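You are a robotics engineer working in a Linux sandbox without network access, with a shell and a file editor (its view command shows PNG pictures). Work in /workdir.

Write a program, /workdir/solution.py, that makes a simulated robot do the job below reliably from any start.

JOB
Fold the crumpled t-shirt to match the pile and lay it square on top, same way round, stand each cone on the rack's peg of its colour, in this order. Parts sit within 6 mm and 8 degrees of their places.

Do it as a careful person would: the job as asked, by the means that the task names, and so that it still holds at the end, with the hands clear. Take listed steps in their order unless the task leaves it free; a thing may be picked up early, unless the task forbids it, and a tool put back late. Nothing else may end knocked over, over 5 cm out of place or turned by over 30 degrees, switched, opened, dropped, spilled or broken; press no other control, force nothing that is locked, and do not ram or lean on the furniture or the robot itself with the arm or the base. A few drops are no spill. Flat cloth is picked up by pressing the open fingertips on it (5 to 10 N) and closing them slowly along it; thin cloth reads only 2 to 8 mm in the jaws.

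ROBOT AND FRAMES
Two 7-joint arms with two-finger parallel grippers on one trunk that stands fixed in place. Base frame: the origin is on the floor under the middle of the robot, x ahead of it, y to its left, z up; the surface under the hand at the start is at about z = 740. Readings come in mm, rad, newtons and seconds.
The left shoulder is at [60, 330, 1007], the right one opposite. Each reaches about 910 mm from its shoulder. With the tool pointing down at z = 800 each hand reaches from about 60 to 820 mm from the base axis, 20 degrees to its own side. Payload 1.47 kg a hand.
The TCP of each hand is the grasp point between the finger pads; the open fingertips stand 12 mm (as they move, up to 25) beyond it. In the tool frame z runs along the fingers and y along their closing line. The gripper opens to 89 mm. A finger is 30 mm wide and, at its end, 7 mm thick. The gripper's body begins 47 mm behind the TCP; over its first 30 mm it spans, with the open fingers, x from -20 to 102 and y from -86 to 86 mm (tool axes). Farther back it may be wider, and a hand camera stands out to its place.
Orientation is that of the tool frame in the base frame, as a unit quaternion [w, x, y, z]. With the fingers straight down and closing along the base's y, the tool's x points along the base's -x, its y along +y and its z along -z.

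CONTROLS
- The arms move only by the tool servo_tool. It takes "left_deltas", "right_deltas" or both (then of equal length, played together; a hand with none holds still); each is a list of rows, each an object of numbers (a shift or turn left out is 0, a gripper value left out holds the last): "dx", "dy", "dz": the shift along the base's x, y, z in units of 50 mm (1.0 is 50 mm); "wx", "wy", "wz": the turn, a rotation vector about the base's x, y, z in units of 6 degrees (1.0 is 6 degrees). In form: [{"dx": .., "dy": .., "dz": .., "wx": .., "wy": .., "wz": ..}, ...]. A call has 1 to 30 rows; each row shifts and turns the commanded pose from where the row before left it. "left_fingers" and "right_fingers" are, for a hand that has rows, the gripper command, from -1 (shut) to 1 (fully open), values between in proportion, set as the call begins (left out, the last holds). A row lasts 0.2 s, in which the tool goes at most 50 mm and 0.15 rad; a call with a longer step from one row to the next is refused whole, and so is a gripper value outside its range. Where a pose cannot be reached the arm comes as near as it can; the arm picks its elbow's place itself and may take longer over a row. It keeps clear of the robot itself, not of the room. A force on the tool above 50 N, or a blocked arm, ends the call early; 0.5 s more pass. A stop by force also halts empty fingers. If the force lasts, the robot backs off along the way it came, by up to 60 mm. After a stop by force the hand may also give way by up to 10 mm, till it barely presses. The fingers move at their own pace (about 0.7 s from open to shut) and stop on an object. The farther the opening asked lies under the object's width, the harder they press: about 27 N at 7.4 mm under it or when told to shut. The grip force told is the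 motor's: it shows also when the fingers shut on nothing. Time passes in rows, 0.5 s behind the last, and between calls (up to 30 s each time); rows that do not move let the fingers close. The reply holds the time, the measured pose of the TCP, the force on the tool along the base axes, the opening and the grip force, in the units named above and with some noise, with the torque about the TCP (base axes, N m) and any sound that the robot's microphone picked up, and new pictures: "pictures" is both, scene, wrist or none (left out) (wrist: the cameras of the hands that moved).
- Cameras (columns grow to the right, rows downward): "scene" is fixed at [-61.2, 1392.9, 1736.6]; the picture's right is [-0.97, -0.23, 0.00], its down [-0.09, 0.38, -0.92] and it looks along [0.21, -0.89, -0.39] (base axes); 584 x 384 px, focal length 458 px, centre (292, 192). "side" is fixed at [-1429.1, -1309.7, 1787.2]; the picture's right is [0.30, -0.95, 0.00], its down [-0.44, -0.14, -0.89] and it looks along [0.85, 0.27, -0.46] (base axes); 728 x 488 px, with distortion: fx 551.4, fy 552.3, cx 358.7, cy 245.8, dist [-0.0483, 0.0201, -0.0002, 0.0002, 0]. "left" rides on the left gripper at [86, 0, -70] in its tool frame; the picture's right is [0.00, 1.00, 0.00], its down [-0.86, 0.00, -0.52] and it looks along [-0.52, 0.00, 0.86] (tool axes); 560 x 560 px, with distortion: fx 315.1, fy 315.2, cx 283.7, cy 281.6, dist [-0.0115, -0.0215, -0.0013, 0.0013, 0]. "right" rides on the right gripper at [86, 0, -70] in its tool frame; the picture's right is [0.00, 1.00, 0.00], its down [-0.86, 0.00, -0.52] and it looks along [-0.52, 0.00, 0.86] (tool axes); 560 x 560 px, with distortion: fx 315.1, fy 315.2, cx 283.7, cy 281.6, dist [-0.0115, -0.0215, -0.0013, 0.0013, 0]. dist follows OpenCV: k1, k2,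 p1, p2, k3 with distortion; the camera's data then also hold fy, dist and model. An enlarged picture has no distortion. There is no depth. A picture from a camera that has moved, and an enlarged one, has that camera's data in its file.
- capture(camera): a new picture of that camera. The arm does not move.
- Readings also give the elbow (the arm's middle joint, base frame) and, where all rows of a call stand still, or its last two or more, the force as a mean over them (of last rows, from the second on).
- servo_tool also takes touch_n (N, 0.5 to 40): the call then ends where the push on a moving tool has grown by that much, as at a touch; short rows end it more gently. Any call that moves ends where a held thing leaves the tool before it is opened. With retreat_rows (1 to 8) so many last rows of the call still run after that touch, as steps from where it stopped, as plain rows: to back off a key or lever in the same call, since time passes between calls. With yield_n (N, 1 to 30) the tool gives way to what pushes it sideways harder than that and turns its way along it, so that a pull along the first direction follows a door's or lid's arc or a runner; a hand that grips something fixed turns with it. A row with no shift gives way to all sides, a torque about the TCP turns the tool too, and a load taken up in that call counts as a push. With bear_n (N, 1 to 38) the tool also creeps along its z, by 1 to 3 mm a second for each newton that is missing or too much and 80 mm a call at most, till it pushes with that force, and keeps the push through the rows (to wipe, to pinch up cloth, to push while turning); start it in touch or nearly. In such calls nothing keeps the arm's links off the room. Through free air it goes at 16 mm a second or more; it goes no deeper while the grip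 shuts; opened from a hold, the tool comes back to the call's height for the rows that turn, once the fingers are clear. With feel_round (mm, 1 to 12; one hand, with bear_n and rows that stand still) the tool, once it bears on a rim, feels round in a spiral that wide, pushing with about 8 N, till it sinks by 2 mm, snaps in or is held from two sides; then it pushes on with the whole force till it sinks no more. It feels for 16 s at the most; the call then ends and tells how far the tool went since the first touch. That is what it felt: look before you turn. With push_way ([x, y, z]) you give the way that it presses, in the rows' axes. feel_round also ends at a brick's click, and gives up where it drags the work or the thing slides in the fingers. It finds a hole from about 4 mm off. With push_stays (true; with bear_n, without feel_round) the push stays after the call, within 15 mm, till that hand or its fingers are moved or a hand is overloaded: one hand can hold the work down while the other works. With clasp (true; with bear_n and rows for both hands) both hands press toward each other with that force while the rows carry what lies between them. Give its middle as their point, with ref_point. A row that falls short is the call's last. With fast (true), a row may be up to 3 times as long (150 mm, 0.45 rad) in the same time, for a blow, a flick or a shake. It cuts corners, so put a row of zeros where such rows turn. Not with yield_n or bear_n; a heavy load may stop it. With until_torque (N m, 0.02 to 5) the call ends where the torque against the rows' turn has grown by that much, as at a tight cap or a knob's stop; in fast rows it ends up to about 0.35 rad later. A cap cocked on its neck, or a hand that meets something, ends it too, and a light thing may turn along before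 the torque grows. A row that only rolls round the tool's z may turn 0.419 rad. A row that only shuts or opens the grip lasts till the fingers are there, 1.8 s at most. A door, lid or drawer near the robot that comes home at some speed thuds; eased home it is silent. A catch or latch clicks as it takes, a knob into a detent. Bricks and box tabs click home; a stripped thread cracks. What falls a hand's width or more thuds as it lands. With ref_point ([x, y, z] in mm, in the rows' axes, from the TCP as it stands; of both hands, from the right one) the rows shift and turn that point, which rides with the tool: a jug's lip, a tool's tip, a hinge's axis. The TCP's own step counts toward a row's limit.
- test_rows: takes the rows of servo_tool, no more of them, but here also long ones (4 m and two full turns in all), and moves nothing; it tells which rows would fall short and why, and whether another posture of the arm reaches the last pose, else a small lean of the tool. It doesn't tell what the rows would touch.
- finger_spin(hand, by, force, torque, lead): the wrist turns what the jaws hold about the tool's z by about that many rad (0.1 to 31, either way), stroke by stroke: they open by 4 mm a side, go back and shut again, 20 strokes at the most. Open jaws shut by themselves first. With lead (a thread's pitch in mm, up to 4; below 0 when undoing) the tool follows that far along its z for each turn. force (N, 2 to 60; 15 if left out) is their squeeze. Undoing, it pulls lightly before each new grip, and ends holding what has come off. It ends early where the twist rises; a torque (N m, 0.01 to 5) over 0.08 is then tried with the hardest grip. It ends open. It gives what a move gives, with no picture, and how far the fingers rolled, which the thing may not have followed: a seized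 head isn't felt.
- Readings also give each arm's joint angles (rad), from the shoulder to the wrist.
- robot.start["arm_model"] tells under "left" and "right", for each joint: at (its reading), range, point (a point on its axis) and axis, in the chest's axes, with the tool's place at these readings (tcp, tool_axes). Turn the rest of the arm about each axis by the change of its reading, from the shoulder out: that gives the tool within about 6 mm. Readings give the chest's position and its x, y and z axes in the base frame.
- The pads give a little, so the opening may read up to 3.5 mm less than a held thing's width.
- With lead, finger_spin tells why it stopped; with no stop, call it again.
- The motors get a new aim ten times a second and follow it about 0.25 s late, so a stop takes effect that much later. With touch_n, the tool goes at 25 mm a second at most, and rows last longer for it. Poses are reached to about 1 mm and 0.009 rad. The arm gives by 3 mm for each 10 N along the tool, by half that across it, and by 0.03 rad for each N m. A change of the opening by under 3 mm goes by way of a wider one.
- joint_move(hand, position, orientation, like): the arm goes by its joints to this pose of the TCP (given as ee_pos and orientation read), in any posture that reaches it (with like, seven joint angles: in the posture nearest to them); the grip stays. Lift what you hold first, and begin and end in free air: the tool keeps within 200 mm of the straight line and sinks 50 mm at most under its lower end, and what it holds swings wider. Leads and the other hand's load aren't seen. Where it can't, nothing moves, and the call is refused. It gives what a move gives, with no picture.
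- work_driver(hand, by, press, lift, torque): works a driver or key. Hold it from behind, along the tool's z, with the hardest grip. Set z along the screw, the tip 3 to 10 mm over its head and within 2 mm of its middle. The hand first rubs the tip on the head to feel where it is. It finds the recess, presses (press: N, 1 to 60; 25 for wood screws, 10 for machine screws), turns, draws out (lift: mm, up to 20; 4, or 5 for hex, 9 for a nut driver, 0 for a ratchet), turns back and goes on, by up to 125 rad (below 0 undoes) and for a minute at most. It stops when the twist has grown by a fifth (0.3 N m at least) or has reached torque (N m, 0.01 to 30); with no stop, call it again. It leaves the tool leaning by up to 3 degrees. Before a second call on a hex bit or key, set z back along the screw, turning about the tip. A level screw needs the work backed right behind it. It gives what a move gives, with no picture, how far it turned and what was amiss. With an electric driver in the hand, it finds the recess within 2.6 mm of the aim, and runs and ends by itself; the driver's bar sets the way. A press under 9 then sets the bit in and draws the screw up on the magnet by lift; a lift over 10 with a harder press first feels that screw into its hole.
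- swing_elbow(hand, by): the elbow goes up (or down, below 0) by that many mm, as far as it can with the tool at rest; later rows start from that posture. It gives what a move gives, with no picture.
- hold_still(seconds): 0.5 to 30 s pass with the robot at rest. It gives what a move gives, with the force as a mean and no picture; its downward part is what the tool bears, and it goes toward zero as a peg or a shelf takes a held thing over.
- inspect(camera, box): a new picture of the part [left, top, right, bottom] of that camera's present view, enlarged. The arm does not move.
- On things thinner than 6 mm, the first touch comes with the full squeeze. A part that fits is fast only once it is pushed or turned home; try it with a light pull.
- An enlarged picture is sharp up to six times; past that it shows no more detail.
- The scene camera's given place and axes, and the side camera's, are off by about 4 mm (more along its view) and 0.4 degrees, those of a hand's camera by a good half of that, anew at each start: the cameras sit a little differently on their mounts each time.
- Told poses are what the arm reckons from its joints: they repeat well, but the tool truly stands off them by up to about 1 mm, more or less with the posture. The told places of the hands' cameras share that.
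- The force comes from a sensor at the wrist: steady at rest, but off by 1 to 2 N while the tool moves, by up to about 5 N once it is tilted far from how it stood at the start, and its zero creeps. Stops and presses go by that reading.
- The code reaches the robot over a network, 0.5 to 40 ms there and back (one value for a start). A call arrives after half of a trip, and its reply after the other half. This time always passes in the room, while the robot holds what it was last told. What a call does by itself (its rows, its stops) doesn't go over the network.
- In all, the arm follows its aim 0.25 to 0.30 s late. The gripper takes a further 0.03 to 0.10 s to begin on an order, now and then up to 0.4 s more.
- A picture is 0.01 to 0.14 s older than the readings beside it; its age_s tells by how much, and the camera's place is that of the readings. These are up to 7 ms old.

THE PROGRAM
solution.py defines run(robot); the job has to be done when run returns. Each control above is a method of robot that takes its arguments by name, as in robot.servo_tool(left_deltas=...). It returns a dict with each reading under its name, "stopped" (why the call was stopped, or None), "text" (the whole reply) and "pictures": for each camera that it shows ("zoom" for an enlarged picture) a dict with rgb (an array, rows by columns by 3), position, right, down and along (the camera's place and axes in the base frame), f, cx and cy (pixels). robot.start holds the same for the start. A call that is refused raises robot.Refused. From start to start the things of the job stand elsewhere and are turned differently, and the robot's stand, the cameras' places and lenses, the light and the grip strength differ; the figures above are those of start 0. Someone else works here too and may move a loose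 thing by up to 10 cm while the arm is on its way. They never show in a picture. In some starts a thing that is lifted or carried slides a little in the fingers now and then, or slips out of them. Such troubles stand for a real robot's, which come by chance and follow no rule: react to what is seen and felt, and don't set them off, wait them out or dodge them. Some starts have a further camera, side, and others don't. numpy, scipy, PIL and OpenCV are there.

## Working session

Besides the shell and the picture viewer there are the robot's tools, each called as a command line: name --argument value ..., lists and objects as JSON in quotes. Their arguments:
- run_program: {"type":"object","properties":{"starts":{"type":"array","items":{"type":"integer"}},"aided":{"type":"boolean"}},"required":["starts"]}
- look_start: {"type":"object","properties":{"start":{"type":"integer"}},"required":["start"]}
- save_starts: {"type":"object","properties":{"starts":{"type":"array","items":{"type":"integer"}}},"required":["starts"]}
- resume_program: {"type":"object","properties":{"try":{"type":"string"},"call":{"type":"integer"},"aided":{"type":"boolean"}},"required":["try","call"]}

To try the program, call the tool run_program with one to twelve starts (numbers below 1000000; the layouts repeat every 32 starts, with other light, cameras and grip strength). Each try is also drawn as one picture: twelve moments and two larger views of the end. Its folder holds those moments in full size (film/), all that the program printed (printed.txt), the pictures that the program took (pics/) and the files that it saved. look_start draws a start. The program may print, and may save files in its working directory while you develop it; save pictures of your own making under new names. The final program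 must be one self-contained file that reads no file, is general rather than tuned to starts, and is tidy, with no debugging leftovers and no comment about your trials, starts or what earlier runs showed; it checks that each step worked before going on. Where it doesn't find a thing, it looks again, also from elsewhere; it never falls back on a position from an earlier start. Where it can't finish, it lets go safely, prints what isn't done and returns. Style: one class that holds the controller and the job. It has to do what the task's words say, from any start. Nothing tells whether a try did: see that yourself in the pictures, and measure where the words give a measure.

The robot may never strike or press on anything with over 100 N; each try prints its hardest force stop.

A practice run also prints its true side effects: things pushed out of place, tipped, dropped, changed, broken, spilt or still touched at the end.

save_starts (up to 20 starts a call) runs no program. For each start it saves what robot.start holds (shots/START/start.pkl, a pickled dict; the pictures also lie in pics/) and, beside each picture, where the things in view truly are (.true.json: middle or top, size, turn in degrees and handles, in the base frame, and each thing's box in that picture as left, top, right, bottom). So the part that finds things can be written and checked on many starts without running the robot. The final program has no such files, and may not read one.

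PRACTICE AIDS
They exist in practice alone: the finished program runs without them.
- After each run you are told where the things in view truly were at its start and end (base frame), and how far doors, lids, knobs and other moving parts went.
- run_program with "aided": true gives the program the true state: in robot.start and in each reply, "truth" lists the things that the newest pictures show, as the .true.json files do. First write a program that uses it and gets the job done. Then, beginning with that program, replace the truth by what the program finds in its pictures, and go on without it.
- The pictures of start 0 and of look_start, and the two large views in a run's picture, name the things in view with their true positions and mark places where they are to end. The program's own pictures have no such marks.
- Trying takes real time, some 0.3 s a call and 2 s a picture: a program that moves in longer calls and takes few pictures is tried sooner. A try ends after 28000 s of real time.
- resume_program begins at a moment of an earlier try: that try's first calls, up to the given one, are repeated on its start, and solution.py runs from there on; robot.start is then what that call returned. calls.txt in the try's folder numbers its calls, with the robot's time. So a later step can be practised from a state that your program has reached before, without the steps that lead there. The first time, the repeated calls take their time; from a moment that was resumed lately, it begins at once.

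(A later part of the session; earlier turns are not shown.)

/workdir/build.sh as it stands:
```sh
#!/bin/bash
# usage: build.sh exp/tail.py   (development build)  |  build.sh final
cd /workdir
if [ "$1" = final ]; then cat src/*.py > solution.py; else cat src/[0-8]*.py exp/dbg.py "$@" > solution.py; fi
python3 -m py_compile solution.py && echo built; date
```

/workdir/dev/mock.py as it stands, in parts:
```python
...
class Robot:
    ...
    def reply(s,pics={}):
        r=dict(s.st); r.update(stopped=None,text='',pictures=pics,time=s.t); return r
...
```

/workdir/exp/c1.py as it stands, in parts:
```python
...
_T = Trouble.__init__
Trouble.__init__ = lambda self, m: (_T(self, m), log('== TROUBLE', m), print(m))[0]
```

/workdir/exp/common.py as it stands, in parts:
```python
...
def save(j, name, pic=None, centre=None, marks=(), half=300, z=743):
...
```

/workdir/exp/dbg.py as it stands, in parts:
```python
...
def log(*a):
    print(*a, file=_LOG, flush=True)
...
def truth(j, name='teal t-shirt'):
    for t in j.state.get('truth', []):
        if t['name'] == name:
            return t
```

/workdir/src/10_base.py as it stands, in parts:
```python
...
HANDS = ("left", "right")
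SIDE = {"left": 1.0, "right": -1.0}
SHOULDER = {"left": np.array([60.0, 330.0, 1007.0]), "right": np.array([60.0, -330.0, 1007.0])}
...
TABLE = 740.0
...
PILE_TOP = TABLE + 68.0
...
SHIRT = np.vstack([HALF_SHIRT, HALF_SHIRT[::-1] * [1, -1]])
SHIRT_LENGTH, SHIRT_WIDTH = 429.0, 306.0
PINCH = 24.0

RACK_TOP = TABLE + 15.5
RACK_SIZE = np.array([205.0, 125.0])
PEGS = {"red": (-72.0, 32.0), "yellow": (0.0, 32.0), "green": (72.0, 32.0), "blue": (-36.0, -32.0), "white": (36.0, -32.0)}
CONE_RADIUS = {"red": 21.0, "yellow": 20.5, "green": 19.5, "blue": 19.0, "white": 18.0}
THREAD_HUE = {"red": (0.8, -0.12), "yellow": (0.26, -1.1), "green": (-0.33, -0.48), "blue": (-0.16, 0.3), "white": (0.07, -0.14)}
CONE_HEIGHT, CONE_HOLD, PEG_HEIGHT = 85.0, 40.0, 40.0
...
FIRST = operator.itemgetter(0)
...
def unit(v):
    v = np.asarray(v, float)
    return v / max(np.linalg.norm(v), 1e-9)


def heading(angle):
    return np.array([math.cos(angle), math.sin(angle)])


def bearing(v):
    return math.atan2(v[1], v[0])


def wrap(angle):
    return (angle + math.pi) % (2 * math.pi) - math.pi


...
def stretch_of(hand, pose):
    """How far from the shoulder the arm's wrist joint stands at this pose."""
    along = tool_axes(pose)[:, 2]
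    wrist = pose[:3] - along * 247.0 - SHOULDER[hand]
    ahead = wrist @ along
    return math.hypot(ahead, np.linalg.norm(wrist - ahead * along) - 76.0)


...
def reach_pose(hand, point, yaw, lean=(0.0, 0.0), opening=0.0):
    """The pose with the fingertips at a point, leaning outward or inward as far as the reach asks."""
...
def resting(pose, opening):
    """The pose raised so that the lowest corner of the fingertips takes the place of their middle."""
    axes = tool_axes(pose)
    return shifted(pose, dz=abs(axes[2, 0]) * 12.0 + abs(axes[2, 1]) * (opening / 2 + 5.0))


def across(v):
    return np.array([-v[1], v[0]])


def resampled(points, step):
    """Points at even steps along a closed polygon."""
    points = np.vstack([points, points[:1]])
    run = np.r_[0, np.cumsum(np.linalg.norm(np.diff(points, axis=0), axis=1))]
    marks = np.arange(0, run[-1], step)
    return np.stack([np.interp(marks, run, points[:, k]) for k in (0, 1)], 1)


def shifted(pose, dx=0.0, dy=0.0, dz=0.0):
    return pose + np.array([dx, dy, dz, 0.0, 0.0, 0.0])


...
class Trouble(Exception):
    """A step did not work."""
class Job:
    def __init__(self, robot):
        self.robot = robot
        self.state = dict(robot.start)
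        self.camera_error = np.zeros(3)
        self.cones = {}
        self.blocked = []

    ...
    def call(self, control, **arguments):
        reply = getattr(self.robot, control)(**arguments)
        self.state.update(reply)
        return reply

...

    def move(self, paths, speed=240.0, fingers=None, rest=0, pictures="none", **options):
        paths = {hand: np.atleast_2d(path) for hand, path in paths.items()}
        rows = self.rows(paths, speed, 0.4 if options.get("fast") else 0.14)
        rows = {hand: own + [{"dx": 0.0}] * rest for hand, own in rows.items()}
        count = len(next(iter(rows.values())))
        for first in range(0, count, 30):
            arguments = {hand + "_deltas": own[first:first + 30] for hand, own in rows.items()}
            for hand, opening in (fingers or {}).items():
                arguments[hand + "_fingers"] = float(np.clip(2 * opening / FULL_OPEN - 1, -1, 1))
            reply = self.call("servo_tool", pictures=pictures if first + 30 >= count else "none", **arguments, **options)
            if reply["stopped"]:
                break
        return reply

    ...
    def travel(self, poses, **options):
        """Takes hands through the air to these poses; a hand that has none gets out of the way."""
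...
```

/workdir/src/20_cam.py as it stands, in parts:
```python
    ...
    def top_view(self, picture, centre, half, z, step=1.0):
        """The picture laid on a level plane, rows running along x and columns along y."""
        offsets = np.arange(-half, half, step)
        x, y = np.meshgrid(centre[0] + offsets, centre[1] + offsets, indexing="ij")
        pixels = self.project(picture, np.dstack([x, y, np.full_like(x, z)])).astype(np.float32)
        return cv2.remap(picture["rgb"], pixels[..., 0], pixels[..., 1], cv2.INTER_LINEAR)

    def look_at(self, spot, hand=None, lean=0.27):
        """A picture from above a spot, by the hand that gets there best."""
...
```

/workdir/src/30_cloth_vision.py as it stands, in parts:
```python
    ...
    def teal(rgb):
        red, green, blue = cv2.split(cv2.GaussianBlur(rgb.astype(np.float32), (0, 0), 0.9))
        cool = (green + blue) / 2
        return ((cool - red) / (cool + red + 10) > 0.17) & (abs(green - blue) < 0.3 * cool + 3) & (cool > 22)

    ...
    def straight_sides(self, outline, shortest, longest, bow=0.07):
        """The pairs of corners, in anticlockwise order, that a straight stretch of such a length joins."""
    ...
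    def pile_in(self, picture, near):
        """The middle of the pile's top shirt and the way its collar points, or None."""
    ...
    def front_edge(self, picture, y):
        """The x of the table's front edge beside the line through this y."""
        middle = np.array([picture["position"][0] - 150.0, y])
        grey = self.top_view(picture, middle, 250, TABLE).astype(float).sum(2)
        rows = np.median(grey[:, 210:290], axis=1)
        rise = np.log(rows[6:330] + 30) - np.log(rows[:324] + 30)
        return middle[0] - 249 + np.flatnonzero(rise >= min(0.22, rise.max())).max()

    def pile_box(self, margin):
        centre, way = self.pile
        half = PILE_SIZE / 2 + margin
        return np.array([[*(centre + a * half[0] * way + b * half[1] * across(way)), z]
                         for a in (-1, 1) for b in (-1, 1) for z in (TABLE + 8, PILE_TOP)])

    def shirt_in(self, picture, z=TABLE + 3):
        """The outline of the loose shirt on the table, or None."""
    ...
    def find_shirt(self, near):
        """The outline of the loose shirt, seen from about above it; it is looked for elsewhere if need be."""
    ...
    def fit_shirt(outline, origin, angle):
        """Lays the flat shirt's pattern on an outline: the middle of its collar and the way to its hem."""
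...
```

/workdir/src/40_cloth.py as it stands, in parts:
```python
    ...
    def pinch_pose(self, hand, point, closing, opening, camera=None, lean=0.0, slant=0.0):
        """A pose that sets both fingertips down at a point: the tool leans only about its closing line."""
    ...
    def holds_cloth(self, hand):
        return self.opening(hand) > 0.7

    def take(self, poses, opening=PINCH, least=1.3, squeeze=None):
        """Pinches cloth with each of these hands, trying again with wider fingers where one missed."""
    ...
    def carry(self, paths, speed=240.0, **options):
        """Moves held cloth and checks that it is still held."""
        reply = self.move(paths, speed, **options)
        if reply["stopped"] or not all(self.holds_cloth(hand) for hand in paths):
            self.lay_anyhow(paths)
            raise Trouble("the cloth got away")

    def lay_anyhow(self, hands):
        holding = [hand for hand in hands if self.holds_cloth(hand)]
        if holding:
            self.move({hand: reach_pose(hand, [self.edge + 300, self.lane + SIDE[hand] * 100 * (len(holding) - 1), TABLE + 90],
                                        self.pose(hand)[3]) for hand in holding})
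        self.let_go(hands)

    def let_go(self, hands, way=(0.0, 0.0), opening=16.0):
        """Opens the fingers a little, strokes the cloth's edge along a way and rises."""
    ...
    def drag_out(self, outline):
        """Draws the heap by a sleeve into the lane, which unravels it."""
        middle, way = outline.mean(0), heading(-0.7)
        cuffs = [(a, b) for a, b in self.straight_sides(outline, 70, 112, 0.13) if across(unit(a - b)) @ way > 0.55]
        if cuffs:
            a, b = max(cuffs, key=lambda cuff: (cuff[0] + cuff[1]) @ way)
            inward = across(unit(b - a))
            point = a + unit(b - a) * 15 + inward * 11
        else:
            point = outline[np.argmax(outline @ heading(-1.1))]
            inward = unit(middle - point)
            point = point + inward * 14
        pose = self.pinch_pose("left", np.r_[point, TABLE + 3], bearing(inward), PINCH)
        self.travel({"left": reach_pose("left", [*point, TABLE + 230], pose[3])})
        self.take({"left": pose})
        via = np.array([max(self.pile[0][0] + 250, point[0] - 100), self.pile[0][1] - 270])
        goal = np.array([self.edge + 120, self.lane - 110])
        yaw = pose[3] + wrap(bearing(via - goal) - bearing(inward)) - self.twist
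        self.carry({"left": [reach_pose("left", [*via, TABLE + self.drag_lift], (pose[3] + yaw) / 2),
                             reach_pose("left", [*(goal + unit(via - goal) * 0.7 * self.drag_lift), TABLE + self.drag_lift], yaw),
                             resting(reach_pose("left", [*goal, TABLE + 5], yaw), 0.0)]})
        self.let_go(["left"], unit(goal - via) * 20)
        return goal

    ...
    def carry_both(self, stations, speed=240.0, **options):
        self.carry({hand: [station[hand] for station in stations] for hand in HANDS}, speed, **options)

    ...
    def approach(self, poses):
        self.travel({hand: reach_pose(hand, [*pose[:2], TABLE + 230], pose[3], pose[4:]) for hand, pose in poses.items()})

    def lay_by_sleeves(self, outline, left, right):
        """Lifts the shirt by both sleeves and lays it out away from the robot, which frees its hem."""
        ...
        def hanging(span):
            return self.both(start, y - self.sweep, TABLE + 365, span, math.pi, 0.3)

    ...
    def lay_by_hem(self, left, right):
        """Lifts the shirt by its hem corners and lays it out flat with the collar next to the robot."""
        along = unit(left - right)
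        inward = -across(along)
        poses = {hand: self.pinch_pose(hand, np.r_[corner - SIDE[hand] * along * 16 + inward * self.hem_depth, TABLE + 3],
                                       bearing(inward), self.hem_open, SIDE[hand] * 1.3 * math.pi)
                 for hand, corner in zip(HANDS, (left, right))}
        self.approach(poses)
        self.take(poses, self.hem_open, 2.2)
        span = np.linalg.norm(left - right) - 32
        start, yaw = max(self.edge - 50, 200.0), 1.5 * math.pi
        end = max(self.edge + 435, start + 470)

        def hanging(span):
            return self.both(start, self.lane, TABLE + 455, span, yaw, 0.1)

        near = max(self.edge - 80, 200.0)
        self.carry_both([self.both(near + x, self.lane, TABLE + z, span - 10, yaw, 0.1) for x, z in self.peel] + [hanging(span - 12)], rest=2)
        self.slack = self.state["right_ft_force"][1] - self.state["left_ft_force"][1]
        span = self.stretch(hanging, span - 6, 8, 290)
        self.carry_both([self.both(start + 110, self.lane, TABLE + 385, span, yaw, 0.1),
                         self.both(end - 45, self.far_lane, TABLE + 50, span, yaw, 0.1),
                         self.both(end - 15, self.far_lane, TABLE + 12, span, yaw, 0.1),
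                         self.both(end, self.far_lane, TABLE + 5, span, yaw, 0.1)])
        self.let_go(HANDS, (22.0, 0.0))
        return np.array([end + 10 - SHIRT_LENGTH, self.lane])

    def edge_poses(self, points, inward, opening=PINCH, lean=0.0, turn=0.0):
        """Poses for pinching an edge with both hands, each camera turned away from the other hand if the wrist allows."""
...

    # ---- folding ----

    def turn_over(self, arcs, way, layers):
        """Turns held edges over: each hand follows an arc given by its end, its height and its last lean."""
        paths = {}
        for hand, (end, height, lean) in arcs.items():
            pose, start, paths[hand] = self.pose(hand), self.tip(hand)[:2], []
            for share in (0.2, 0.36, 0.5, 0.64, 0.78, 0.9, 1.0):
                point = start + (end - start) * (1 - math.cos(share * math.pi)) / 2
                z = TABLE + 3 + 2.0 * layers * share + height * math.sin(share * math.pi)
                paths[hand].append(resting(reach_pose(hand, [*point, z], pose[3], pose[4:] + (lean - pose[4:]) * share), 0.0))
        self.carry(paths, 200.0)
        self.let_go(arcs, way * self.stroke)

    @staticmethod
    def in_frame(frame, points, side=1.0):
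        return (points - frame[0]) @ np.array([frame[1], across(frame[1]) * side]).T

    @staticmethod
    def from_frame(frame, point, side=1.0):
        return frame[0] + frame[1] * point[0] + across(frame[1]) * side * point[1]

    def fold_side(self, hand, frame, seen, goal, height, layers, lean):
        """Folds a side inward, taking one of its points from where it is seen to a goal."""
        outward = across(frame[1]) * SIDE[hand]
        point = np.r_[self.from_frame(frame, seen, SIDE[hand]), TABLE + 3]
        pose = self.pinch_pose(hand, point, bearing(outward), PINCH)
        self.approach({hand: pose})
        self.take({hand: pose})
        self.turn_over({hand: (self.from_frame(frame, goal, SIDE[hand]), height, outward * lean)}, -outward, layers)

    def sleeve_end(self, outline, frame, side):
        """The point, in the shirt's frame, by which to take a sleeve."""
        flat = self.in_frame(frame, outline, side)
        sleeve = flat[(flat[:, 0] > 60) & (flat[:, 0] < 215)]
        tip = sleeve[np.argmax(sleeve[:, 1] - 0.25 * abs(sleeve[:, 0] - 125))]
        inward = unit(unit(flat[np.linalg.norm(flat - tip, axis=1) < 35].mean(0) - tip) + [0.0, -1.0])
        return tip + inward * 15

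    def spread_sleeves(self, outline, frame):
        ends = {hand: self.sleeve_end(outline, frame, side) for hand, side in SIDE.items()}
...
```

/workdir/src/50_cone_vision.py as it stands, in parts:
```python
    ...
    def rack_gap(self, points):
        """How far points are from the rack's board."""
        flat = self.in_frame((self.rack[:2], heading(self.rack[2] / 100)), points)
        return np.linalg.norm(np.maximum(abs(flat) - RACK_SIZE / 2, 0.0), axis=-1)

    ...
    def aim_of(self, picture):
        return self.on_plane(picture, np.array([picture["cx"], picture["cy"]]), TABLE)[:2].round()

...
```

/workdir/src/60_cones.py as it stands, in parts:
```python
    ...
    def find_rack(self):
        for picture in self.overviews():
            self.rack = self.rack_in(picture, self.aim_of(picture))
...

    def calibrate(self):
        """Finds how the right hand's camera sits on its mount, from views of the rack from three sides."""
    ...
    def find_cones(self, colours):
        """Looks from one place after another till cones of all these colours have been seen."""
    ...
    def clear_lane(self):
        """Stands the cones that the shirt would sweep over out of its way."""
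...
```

```bash
cd /workdir && cp src/40_cloth.py exp/40_cloth_019.py && python3 - <<'E'
s=open('/workdir/src/40_cloth.py').read()
s=s.replace("- self.twist","- 1.3").replace("TABLE + self.drag_lift","TABLE + 200").replace("0.7 * self.drag_lift","140").replace("y - self.sweep","y - 50")
s=s.replace("inward * self.hem_depth","inward * 9").replace("self.hem_open","27.0")
s=s.replace("for x, z in self.peel]","for x, z in PEEL]")
a=s.index("    # ---- folding ----")
s=s[:a]+'''    # ---- folding ----

    @staticmethod
    def in_frame(frame, points, side=1.0):
        return (points - frame[0]) @ np.array([frame[1], across(frame[1]) * side]).T

    @staticmethod
    def from_frame(frame, point, side=1.0):
        return frame[0] + frame[1] * point[0] + across(frame[1]) * side * point[1]

    def turn_over(self, arcs, layers):
        """Turns held edges over: each hand follows an arc given by its end, its height and its last lean."""
        paths = {}
        for hand, (end, height, lean) in arcs.items():
            pose, start, paths[hand] = self.pose(hand), self.tip(hand)[:2], []
            for share in (0.2, 0.36, 0.5, 0.64, 0.78, 0.9, 1.0):
                point = start + (end - start) * (1 - math.cos(share * math.pi)) / 2
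                z = TABLE + 3 + 2.0 * layers * share + height * math.sin(share * math.pi)
                paths[hand].append(resting(reach_pose(hand, [*point, z], pose[3], pose[4:] + (lean - pose[4:]) * share), 0.0))
        self.carry(paths, 200.0)

    def fold_side(self, hand, frame, seen, goal, height, layers, lean):
        """Folds a side inward, taking one of its points from where it is seen to a goal."""
        outward = across(frame[1]) * SIDE[hand]
        point = np.r_[self.from_frame(frame, seen, SIDE[hand]), TABLE + 3]
        pose = self.pinch_pose(hand, point, bearing(outward), PINCH)
        self.approach({hand: pose})
        self.take({hand: pose})
        self.turn_over({hand: (self.from_frame(frame, goal, SIDE[hand]), height, outward * lean)}, layers)
        self.let_go([hand], -outward * SIDE_STROKE, SIDE_RELEASE)

    def sleeve_end(self, outline, frame, side):
        """The point, in the shirt's frame, by which to take a sleeve."""
        flat = self.in_frame(frame, outline, side)
        sleeve = flat[(flat[:, 0] > 60) & (flat[:, 0] < 215)]
        tip = sleeve[np.argmax(sleeve[:, 1] - 0.25 * abs(sleeve[:, 0] - 125))]
        inward = unit(unit(flat[np.linalg.norm(flat - tip, axis=1) < 35].mean(0) - tip) + [0.0, -1.0])
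        return tip + inward * 15

    def fold_sleeve(self, hand, outline, frame):
        seen = self.sleeve_end(outline, frame, SIDE[hand])
        radius = seen[1] - CHEST_FOLD
        self.fold_side(hand, frame, seen, (seen[0] - SKEW * radius, CHEST_FOLD - radius), 0.7 * radius, 4 if hand == "left" else 6, 0.4)

    def fold_hem_corner(self, hand, outline, frame):
        flat = self.in_frame(frame, outline, SIDE[hand])
        tip = flat[np.argmax(flat @ [1.0, 0.8])]
        radius = SHIRT_WIDTH / 2 - 12 - HEM_FOLD
        self.fold_side(hand, frame, tip - [18, 12], (SHIRT_LENGTH - 24, HEM_FOLD - radius), 0.8 * radius, 3, 0.7)

    def edges_at(self, outline, frame, places):
        """Where an outline's right and left edges are at these places along a frame."""
        flat = self.in_frame(frame, outline)
        cuts = [flat[abs(flat[:, 0] - place) < 4][:, 1] for place in places]
        return np.array([(cut.min(), cut.max()) if len(cut) else (0.0, 0.0) for cut in cuts])

    def strip_frame(self, outline, frame):
        """The frame of the shirt with its sides folded in, from the collar down its middle, and its length."""
        places = np.arange(60.0, 381.0, 40.0)
        slope, offset = np.polyfit(places, self.edges_at(outline, frame, places).mean(1), 1)
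        frame = self.from_frame(frame, (0.0, offset)), heading(bearing(frame[1]) + slope)
        ends = np.percentile(self.in_frame(frame, outline)[:, 0], [1, 96])
        return (self.from_frame(frame, (ends[0], 0.0)), frame[1]), np.ptp(ends)

    def fold_across(self, outline, frame, length):
        """Folds the collar end of the strip over its hem end and tells about where the pack lies."""
        flat = self.in_frame(frame, outline)
        fold = np.clip(length - 195.0, 224.0, 233.0)
        edges = abs(self.edges_at(outline, frame, [50.0])[0, ::-1])
        aside = {hand: side * min(SHOULDER_HOLD, edge - 14.0) for (hand, side), edge in zip(SIDE.items(), edges)}
        held = {hand: flat[abs(flat[:, 1] - aside[hand]) < 6][:, 0].min() + 19.0 for hand in HANDS}
        poses = self.edge_poses({hand: np.r_[self.from_frame(frame, (held[hand], aside[hand])), TABLE + 6] for hand in HANDS}, -frame[1], 30.0, 0.25)
        self.approach(poses)
        self.take(poses, 30.0)
        self.turn_over({hand: (self.from_frame(frame, (2 * fold - held[hand], aside[hand])), 0.6 * (fold - held[hand]),
                               -across(frame[1]) * side * CROSS_LEAN) for hand, side in SIDE.items()}, 9)
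        self.let_go(HANDS, frame[1] * CROSS_STROKE, CROSS_RELEASE)
        return self.from_frame(frame, (1.5 * fold, 0.0))

    def pack_frame(self, outline, way):
        """The middle of the folded shirt, taken between its sides and between its collar and its fold, and its size."""
        for _ in range(2):
            frame = np.zeros(2), way
            ends = np.percentile(self.in_frame(frame, outline)[:, 0], [2, 93])
            places = np.linspace(ends[0] + 25, ends[1] - 45, 8)
            edges = self.edges_at(outline, frame, places)
            middle = self.from_frame(frame, (ends.mean(), edges.mean()))
            way = heading(bearing(way) + np.polyfit(places, edges.mean(1), 1)[0])
        return (middle, way), np.array([np.ptp(ends), np.ptp(edges, axis=1).mean()])

    def lay_on_pile(self, outline, frame, size):
        """Lifts the folded shirt by the corners of its fold and lays it on the pile, collar first."""
        flat, way = self.in_frame(frame, outline), frame[1]
        edges = self.edges_at(outline, frame, [30.0 - size[0] / 2])[0, ::-1]
        aside = {hand: edge - side * PACK_INSET for (hand, side), edge in zip(SIDE.items(), edges)}
        held = {hand: np.array([flat[abs(flat[:, 1] - aside[hand]) < 6][:, 0].min() + 14.0, aside[hand]]) for hand in HANDS}
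        poses = self.edge_poses({hand: np.r_[self.from_frame(frame, held[hand]), TABLE + 6] for hand in HANDS}, way, 44.0, 0.25)
        self.approach(poses)
        self.take(poses, 44.0, 2.2)
        held = {hand: held[hand] - [0, side * 4.0] for hand, side in SIDE.items()}
        drop = size[0] / 2 - held["left"][0]

        def at(place, ahead, z, lean=0.0):
            turn = wrap(bearing(place[1]) - bearing(way))
            station = {hand: resting(reach_pose(hand, [*self.from_frame(place, held[hand] + [ahead, 0]), z], poses[hand][3] + turn,
                                                place[1] * lean - side * across(place[1]) * 0.25), 0.0) for hand, side in SIDE.items()}
            back = unit(SHOULDER["right"][:2] - station["right"][:2]) * max(0.0, stretch_of("right", station["right"]) - 641.0)
            return {hand: shifted(pose, *back) for hand, pose in station.items()}

        high = PILE_TOP + drop + 25
        self.carry_both([at(frame, drop * 0.2, TABLE + drop * 0.6), at(frame, drop * 0.5, high), at(self.pile, drop + 10, high)], 160.0, rest=2)
        self.carry_both([at(self.pile, drop * 0.8, PILE_TOP + drop * 0.85), at(self.pile, drop * 0.45, PILE_TOP + drop * 0.6),
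                         at(self.pile, 15, PILE_TOP + 50, 0.4), at(self.pile, 4, PILE_TOP + 12, 0.4)], 110.0, rest=1)
        self.let_go(HANDS, -self.pile[1] * 14, 24.0)
'''
s=s.replace('''        if reply["stopped"] or not all(self.holds_cloth(hand) for hand in paths):
            self.lay_anyhow(paths)''','''        if reply["stopped"] or not all(self.holds_cloth(hand) for hand in paths):
            self.lay_anyhow(paths)''')
open('/workdir/src/40_cloth.py','w').write(s)
b=open('/workdir/src/10_base.py').read()
b=b.replace("PINCH = 24.0\n","""PINCH = 24.0
PEEL = ((10, 60), (130, 210), (400, 290), (420, 455))
CHEST_FOLD, HEM_FOLD, SKEW = 90.0, 94.0, 0.15
SIDE_STROKE, SIDE_RELEASE = 18.0, 16.0
SHOULDER_HOLD, CROSS_LEAN, CROSS_STROKE, CROSS_RELEASE = 66.0, 0.25, 10.0, 30.0
PACK_INSET = 22.0
""")
open('/workdir/src/10_base.py','w').write(b)
E
cat > src/70_job.py <<'E'

    # ---- the job ----

    def find_pile(self):
        """Finds the pile, and from it the table's edge and the lane beside the pile in which the shirt is folded."""
        for spot in ([584.0, 350.0], [584.0, 120.0], [584.0, 580.0]):
            picture = self.look_at(np.array(spot), "left")
            near = self.aim_of(picture)
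            blobs = self.blobs(self.teal(self.top_view(picture, near, 420, PILE_TOP)), 8000)
            for middle in sorted((np.argwhere(blob).mean(0) + near - 420 for blob in blobs), key=FIRST):
                closer = self.look_at(middle, "left")
                self.pile = self.pile_in(closer, middle.round())
                if self.pile is not None:
                    self.edge = self.front_edge(closer, self.pile[0][1] - 200)
                    self.lane = self.pile_box(0)[:, 1].min() - 250
                    return picture
        raise Trouble("the pile is nowhere to be seen")

    def survey(self):
        picture = self.find_pile()
        heap = self.shirt_in(picture)
        self.heap = self.pile[0] + [300.0, 0.0] if heap is None else heap.mean(0)
        self.find_rack()
        for _ in range(2):
            if self.calibrate():
                break
            self.find_rack()
        ys = np.arange(self.rack[1], self.rack[1] + 130)
        rack_end = max(y for y in ys if self.rack_gap(np.c_[self.rack[0] + np.arange(-120, 120), np.full(240, y)]).min() == 0)
        self.wide_lane = float(np.clip(rack_end + 270, self.lane + 30, self.lane + 85))
        self.far_lane = max(self.lane, rack_end + 200)
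        self.find_cones(PEGS)
E
cat > exp/e14.py <<'E'
_T = Trouble.__init__
Trouble.__init__ = lambda self, m: (_T(self, m), log('== TROUBLE', m), print(m))[0]
STARTS = {5: [481, 430], 8: [457, 350], 9: [369, 164], 11: [350, 471], 14: [420, 408], 22: [417, 324], 28: [426, 508], 17: [453, 357], 30: [378, 578], 12: [430, 485], 24: [494, 258], 13: [417, 111]}
def side_view(j, name):
    j.travel({'left': reach_pose('left', [j.pile[0][0], j.pile[0][1] - 240, 860], 0.5 * math.pi, (0, 0.45))})
    cv2.imwrite(name + '.png', j.call('capture', camera='left')['pictures']['left']['rgb'][::-1, ::-1, ::-1][100:400, 130:430])
    log('==', name, truth(j) and truth(j)['top_z'])
def boxmarks(frame, u0, u1, half=94):
    return frame[0] + resampled(np.array([[u0, -half], [u0, half], [u1, half], [u1, -half]]), 10) @ np.array([frame[1], across(frame[1])])
def run(robot):
    j = Job(robot)
    j.survey()
    log('pile', j.pile, j.edge, j.lane, j.wide_lane, j.far_lane)
    j.clear_lane()
    var = int(np.argmin([np.linalg.norm(j.pile[0] - p) for p in STARTS.values()]))
    pick = lambda *v: v[var % len(v)]
    V = dict(CHEST_FOLD=pick(88., 88., 95., 95.), SKEW=pick(0.1, 0.25), HEM_FOLD=pick(94., 100., 97.), SIDE_RELEASE=pick(16., 16., 16., 34., 34., 34.),
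             SIDE_STROKE=pick(18., 18., 18., 18., 8., 8., 8., 8., 30., 30., 30., 30.), CROSS_LEAN=pick(0.25, 0.25, 0.0))
    globals().update(V); log('variant', var, V)
    try:
        goal = j.drag_out(j.find_shirt(j.heap))
        o = j.find_shirt(goal + [220, 170]); save(j, 'b_drag', centre=(o.min(0) + o.max(0)) / 2, marks=o[j.corners(o)])
        spot = [j.edge + 255, j.lane]
        corners = o[j.corners(o)]
        right = min(corners, key=lambda c: np.linalg.norm(c - goal))
        left = max(corners, key=lambda c: np.linalg.norm(c - right) + 0.15 * c[0])
        for attempt in range(3):
            j.lay_by_sleeves(o, left, right)
            o = j.find_shirt(spot); save(j, 'c_lay1' + 'b' * attempt, marks=o[j.corners(o)])
            hems = [h for h in j.straight_sides(o, 275, 325) if h[0][1] - h[1][1] > 200]
            if hems: break
            corners = o[j.corners(o)]
            corners = corners[corners[:, 0] > o[:, 0].max() - 130]
            left, right = (max(corners, key=lambda c: side * c[1] - 0.4 * c[0]) for side in (1, -1))
        else:
            raise Trouble('no hem')
        collar = j.lay_by_hem(*min(hems, key=lambda h: h[0][0] + h[1][0]))
        o = j.find_shirt(spot)
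        frame = j.fit_shirt(o, collar, 0.0)
        save(j, 'd_lay2', marks=frame[0] + resampled(SHIRT, 8) @ np.array([frame[1], across(frame[1])]))
        log('frame', frame, 'ends', [j.sleeve_end(o, frame, side).round() for side in (1, -1)])
        for h in HANDS: j.fold_sleeve(h, o, frame)
        o = j.find_shirt(spot); save(j, 'e_half', marks=boxmarks(frame, 0, 429))
        log('half', j.edges_at(o, frame, np.arange(50, 420, 50)).round().T.tolist())
        for h in HANDS: j.fold_hem_corner(h, o, frame)
        o = j.find_shirt(spot)
        log('strip', j.edges_at(o, frame, np.arange(50, 420, 50)).round().T.tolist())
        frame, length = j.strip_frame(o, frame); save(j, 'f_sides', marks=boxmarks(frame, 0, length))
        mid = j.fold_across(o, frame, length)
        j.pile = j.pile_in(j.look_at(j.pile[0], 'left'), j.pile[0].round()) or j.pile
        o = j.shirt_in(j.look_at(mid), TABLE + 14)
        pack, size = j.pack_frame(o, frame[1])
        save(j, 'g_pack', marks=boxmarks(pack, -size[0] / 2, size[0] / 2, size[1] / 2), centre=mid, half=170, z=754)
        log('pack', length, pack, size)
        j.lay_on_pile(o, pack, size)
        marks = boxmarks(j.pile, -114.5, 114.5)
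        j.look_at(j.pile[0], hand='left'); save(j, 'h_pile', centre=j.pile[0], half=170, z=PILE_TOP + 14, marks=marks)
        side_view(j, 'i_side')
        if var % 2:
            yaw = bearing(j.pile[1]) + math.pi
            for u in (-20, 30):
                pose = reach_pose('left', [*j.from_frame(j.pile, (u, 0)), PILE_TOP + 60], yaw, opening=50.0)
                j.travel({'left': shifted(pose, dz=40)}, fingers={'left': 50.0})
                j.move({'left': shifted(pose, dz=-55)}, 25.0, touch_n=4)
                j.move({'left': shifted(pose, dz=40)})
            j.look_at(j.pile[0], hand='left'); save(j, 'k_pat', centre=j.pile[0], half=170, z=PILE_TOP + 14, marks=marks)
            side_view(j, 'l_side')
    except Trouble as e:
        pass
E
sed -i 's/        self.camera_error = np.zeros(3)/        self.edge = 200.0\n        self.camera_error = np.zeros(3)/' src/10_base.py
./build.sh exp/common.py exp/e14.py && cat > /tmp/pre.py <<'E'
import pickle
def sv(self):
    self.pile=(np.array([494.,258]),np.array([1.,0])); self.edge=350.; self.lane=-86.; self.wide_lane=-50.; self.far_lane=-86.; self.heap=np.array([825.,309])
Job.survey=sv; Job.clear_lane=lambda s:None
E
PRE="$(cat /tmp/pre.py)" python3 dev/mock.py runs/014_start24 006 020 040 060 082 106 004 120 135 139 | tail -5; grep -v '^#' /tmp/mock/log.txt | cut -c1-220
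```

```text
built
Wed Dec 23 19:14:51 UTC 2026
pile (array([494., 258.]), array([1., 0.])) 350.0 -86.0 -50.0 -86.0
variant 10 {'CHEST_FOLD': 95.0, 'SKEW': 0.1, 'HEM_FOLD': 100.0, 'SIDE_RELEASE': 34.0, 'SIDE_STROKE': 30.0, 'CROSS_LEAN': 0.25}
== b_drag {'centre': [825.0, 309.0, 772.0], 'lies_open': 0.21, 'top_z': 851.0}
== c_lay1 {'centre': [825.0, 309.0, 772.0], 'lies_open': 0.21, 'top_z': 851.0}
== d_lay2 {'centre': [825.0, 309.0, 772.0], 'lies_open': 0.21, 'top_z': 851.0}
frame (array([393.32071883, -86.33849949]), array([ 0.99999584, -0.00288275])) ends [array([121., 181.]), array([133., 200.])]
== e_half {'centre': [825.0, 309.0, 772.0], 'lies_open': 0.21, 'top_z': 851.0}
half [[-94.0, -99.0, -101.0, -104.0, -108.0, -114.0, -118.0, -123.0], [94.0, 94.0, 92.0, 91.0, 96.0, 99.0, 101.0, 103.0]]
strip [[-94.0, -99.0, -101.0, -104.0, -103.0, -95.0, -89.0, -75.0], [94.0, 94.0, 92.0, 91.0, 89.0, 84.0, 77.0, 65.0]]
== f_sides {'centre': [825.0, 309.0, 772.0], 'lies_open': 0.21, 'top_z': 851.0}
== g_pack {'centre': [825.0, 309.0, 772.0], 'lies_open': 0.21, 'top_z': 851.0}
pack 433.49187776467295 (array([751.5973336 , -92.18869129]), array([0.99827502, 0.05871103])) [205.06338367 196.30536318]
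== h_pile {'centre': [825.0, 309.0, 772.0], 'lies_open': 0.21, 'top_z': 851.0}
== i_side 851.0
```

```bash
cd /workdir && cat exp/e14.py && cat exp/common.py && cat src/70_job.py && wc -l src/*.py solution.py
```

```text
_T = Trouble.__init__
Trouble.__init__ = lambda self, m: (_T(self, m), log('== TROUBLE', m), print(m))[0]
STARTS = {5: [481, 430], 8: [457, 350], 9: [369, 164], 11: [350, 471], 14: [420, 408], 22: [417, 324], 28: [426, 508], 17: [453, 357], 30: [378, 578], 12: [430, 485], 24: [494, 258], 13: [417, 111]}
def side_view(j, name):
    j.travel({'left': reach_pose('left', [j.pile[0][0], j.pile[0][1] - 240, 860], 0.5 * math.pi, (0, 0.45))})
    cv2.imwrite(name + '.png', j.call('capture', camera='left')['pictures']['left']['rgb'][::-1, ::-1, ::-1][100:400, 130:430])
    log('==', name, truth(j) and truth(j)['top_z'])
def boxmarks(frame, u0, u1, half=94):
    return frame[0] + resampled(np.array([[u0, -half], [u0, half], [u1, half], [u1, -half]]), 10) @ np.array([frame[1], across(frame[1])])
def run(robot):
    j = Job(robot)
    j.survey()
    log('pile', j.pile, j.edge, j.lane, j.wide_lane, j.far_lane)
    j.clear_lane()
    var = int(np.argmin([np.linalg.norm(j.pile[0] - p) for p in STARTS.values()]))
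    pick = lambda *v: v[var % len(v)]
    V = dict(CHEST_FOLD=pick(88., 88., 95., 95.), SKEW=pick(0.1, 0.25), HEM_FOLD=pick(94., 100., 97.), SIDE_RELEASE=pick(16., 16., 16., 34., 34., 34.),
             SIDE_STROKE=pick(18., 18., 18., 18., 8., 8., 8., 8., 30., 30., 30., 30.), CROSS_LEAN=pick(0.25, 0.25, 0.0))
    globals().update(V); log('variant', var, V)
    try:
        goal = j.drag_out(j.find_shirt(j.heap))
        o = j.find_shirt(goal + [220, 170]); save(j, 'b_drag', centre=(o.min(0) + o.max(0)) / 2, marks=o[j.corners(o)])
        spot = [j.edge + 255, j.lane]
        corners = o[j.corners(o)]
        right = min(corners, key=lambda c: np.linalg.norm(c - goal))
        left = max(corners, key=lambda c: np.linalg.norm(c - right) + 0.15 * c[0])
        for attempt in range(3):
            j.lay_by_sleeves(o, left, right)
            o = j.find_shirt(spot); save(j, 'c_lay1' + 'b' * attempt, marks=o[j.corners(o)])
            hems = [h for h in j.straight_sides(o, 275, 325) if h[0][1] - h[1][1] > 200]
            if hems: break
            corners = o[j.corners(o)]
            corners = corners[corners[:, 0] > o[:, 0].max() - 130]
            left, right = (max(corners, key=lambda c: side * c[1] - 0.4 * c[0]) for side in (1, -1))
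        else:
            raise Trouble('no hem')
        collar = j.lay_by_hem(*min(hems, key=lambda h: h[0][0] + h[1][0]))
        o = j.find_shirt(spot)
        frame = j.fit_shirt(o, collar, 0.0)
        save(j, 'd_lay2', marks=frame[0] + resampled(SHIRT, 8) @ np.array([frame[1], across(frame[1])]))
        log('frame', frame, 'ends', [j.sleeve_end(o, frame, side).round() for side in (1, -1)])
        for h in HANDS: j.fold_sleeve(h, o, frame)
        o = j.find_shirt(spot); save(j, 'e_half', marks=boxmarks(frame, 0, 429))
        log('half', j.edges_at(o, frame, np.arange(50, 420, 50)).round().T.tolist())
        for h in HANDS: j.fold_hem_corner(h, o, frame)
        o = j.find_shirt(spot)
        log('strip', j.edges_at(o, frame, np.arange(50, 420, 50)).round().T.tolist())
        frame, length = j.strip_frame(o, frame); save(j, 'f_sides', marks=boxmarks(frame, 0, length))
        mid = j.fold_across(o, frame, length)
        j.pile = j.pile_in(j.look_at(j.pile[0], 'left'), j.pile[0].round()) or j.pile
        o = j.shirt_in(j.look_at(mid), TABLE + 14)
        pack, size = j.pack_frame(o, frame[1])
        save(j, 'g_pack', marks=boxmarks(pack, -size[0] / 2, size[0] / 2, size[1] / 2), centre=mid, half=170, z=754)
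        log('pack', length, pack, size)
        j.lay_on_pile(o, pack, size)
        marks = boxmarks(j.pile, -114.5, 114.5)
        j.look_at(j.pile[0], hand='left'); save(j, 'h_pile', centre=j.pile[0], half=170, z=PILE_TOP + 14, marks=marks)
        side_view(j, 'i_side')
        if var % 2:
            yaw = bearing(j.pile[1]) + math.pi
            for u in (-20, 30):
                pose = reach_pose('left', [*j.from_frame(j.pile, (u, 0)), PILE_TOP + 60], yaw, opening=50.0)
                j.travel({'left': shifted(pose, dz=40)}, fingers={'left': 50.0})
                j.move({'left': shifted(pose, dz=-55)}, 25.0, touch_n=4)
                j.move({'left': shifted(pose, dz=40)})
            j.look_at(j.pile[0], hand='left'); save(j, 'k_pat', centre=j.pile[0], half=170, z=PILE_TOP + 14, marks=marks)
            side_view(j, 'l_side')
    except Trouble as e:
        pass
import pickle
def save(j, name, pic=None, centre=None, marks=(), half=300, z=743):
    pic = pic or j.lastpic
    centre = np.round(centre if centre is not None else [j.edge + 270, j.lane])
    top = j.top_view(pic, centre, half, z).copy()
    for p in marks:
        cv2.circle(top, tuple((p - centre + half)[::-1].astype(int).tolist()), 1, (255, 0, 0))
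    cv2.imwrite(name + '.png', top[::-1, ::-1, ::-1])
    t = truth(j)
    log('==', name, t and {k: t[k] for k in ('centre', 'lies_open', 'top_z')})
_look = Job.look_at
def _look_dbg(self, *a, **k):
    self.lastpic = _look(self, *a, **k)
    return self.lastpic
Job.look_at = _look_dbg
def survey(j):
    T = list(j.state['truth'])
    j.edge = 200.0
    r = j.travel({'left': np.array([520, 350, 1190, math.pi, 0.27, 0]), 'right': np.array([520, -450, 1190, -math.pi, 0.27, 0])}, pictures='wrist')
    T += j.state['truth']
    first = r['pictures']['left']
    top = j.top_view(first, np.array([480., 350]), 420, PILE_TOP)
    spots = sorted([np.argwhere(b).mean(0) + [60, -70] for b in j.blobs(j.teal(top), 8000)], key=lambda p: p[0])
    pic = j.look_at(spots[0], hand='left')
    j.pile = j.pile_in(pic, spots[0])
    j.edge = j.front_edge(pic, j.pile[0][1] - 200)
    j.lane = j.pile_box(0)[:, 1].min() - 250
    rack = [t for t in T if 'rack' in t['name']][0]
    a = math.radians(rack['yaw']); ry = rack['centre'][1] + max(abs(math.sin(a)) * 62 + abs(math.cos(a)) * 102, abs(math.sin(a)) * 102 + abs(math.cos(a)) * 62)
    j.wide_lane = float(np.clip(ry + 270, j.lane + 30, j.lane + 85))
    j.far_lane = max(j.lane, ry + 200)
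    log('pile', j.pile, 'edge', j.edge, 'lane', j.lane, j.wide_lane, j.far_lane)
    return first

    # ---- the job ----

    def find_pile(self):
        """Finds the pile, and from it the table's edge and the lane beside the pile in which the shirt is folded."""
        for spot in ([584.0, 350.0], [584.0, 120.0], [584.0, 580.0]):
            picture = self.look_at(np.array(spot), "left")
            near = self.aim_of(picture)
            blobs = self.blobs(self.teal(self.top_view(picture, near, 420, PILE_TOP)), 8000)
            for middle in sorted((np.argwhere(blob).mean(0) + near - 420 for blob in blobs), key=FIRST):
                closer = self.look_at(middle, "left")
                self.pile = self.pile_in(closer, middle.round())
                if self.pile is not None:
                    self.edge = self.front_edge(closer, self.pile[0][1] - 200)
                    self.lane = self.pile_box(0)[:, 1].min() - 250
                    return picture
        raise Trouble("the pile is nowhere to be seen")

    def survey(self):
        picture = self.find_pile()
        heap = self.shirt_in(picture)
        self.heap = self.pile[0] + [300.0, 0.0] if heap is None else heap.mean(0)
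        self.find_rack()
        for _ in range(2):
            if self.calibrate():
                break
            self.find_rack()
        ys = np.arange(self.rack[1], self.rack[1] + 130)
        rack_end = max(y for y in ys if self.rack_gap(np.c_[self.rack[0] + np.arange(-120, 120), np.full(240, y)]).min() == 0)
        self.wide_lane = float(np.clip(rack_end + 270, self.lane + 30, self.lane + 85))
        self.far_lane = max(self.lane, rack_end + 200)
        self.find_cones(PEGS)
   275 src/10_base.py
    47 src/20_cam.py
   133 src/30_cloth_vision.py
   293 src/40_cloth.py
   178 src/50_cone_vision.py
   295 src/60_cones.py
    32 src/70_job.py
  1381 solution.py
  2634 total
```

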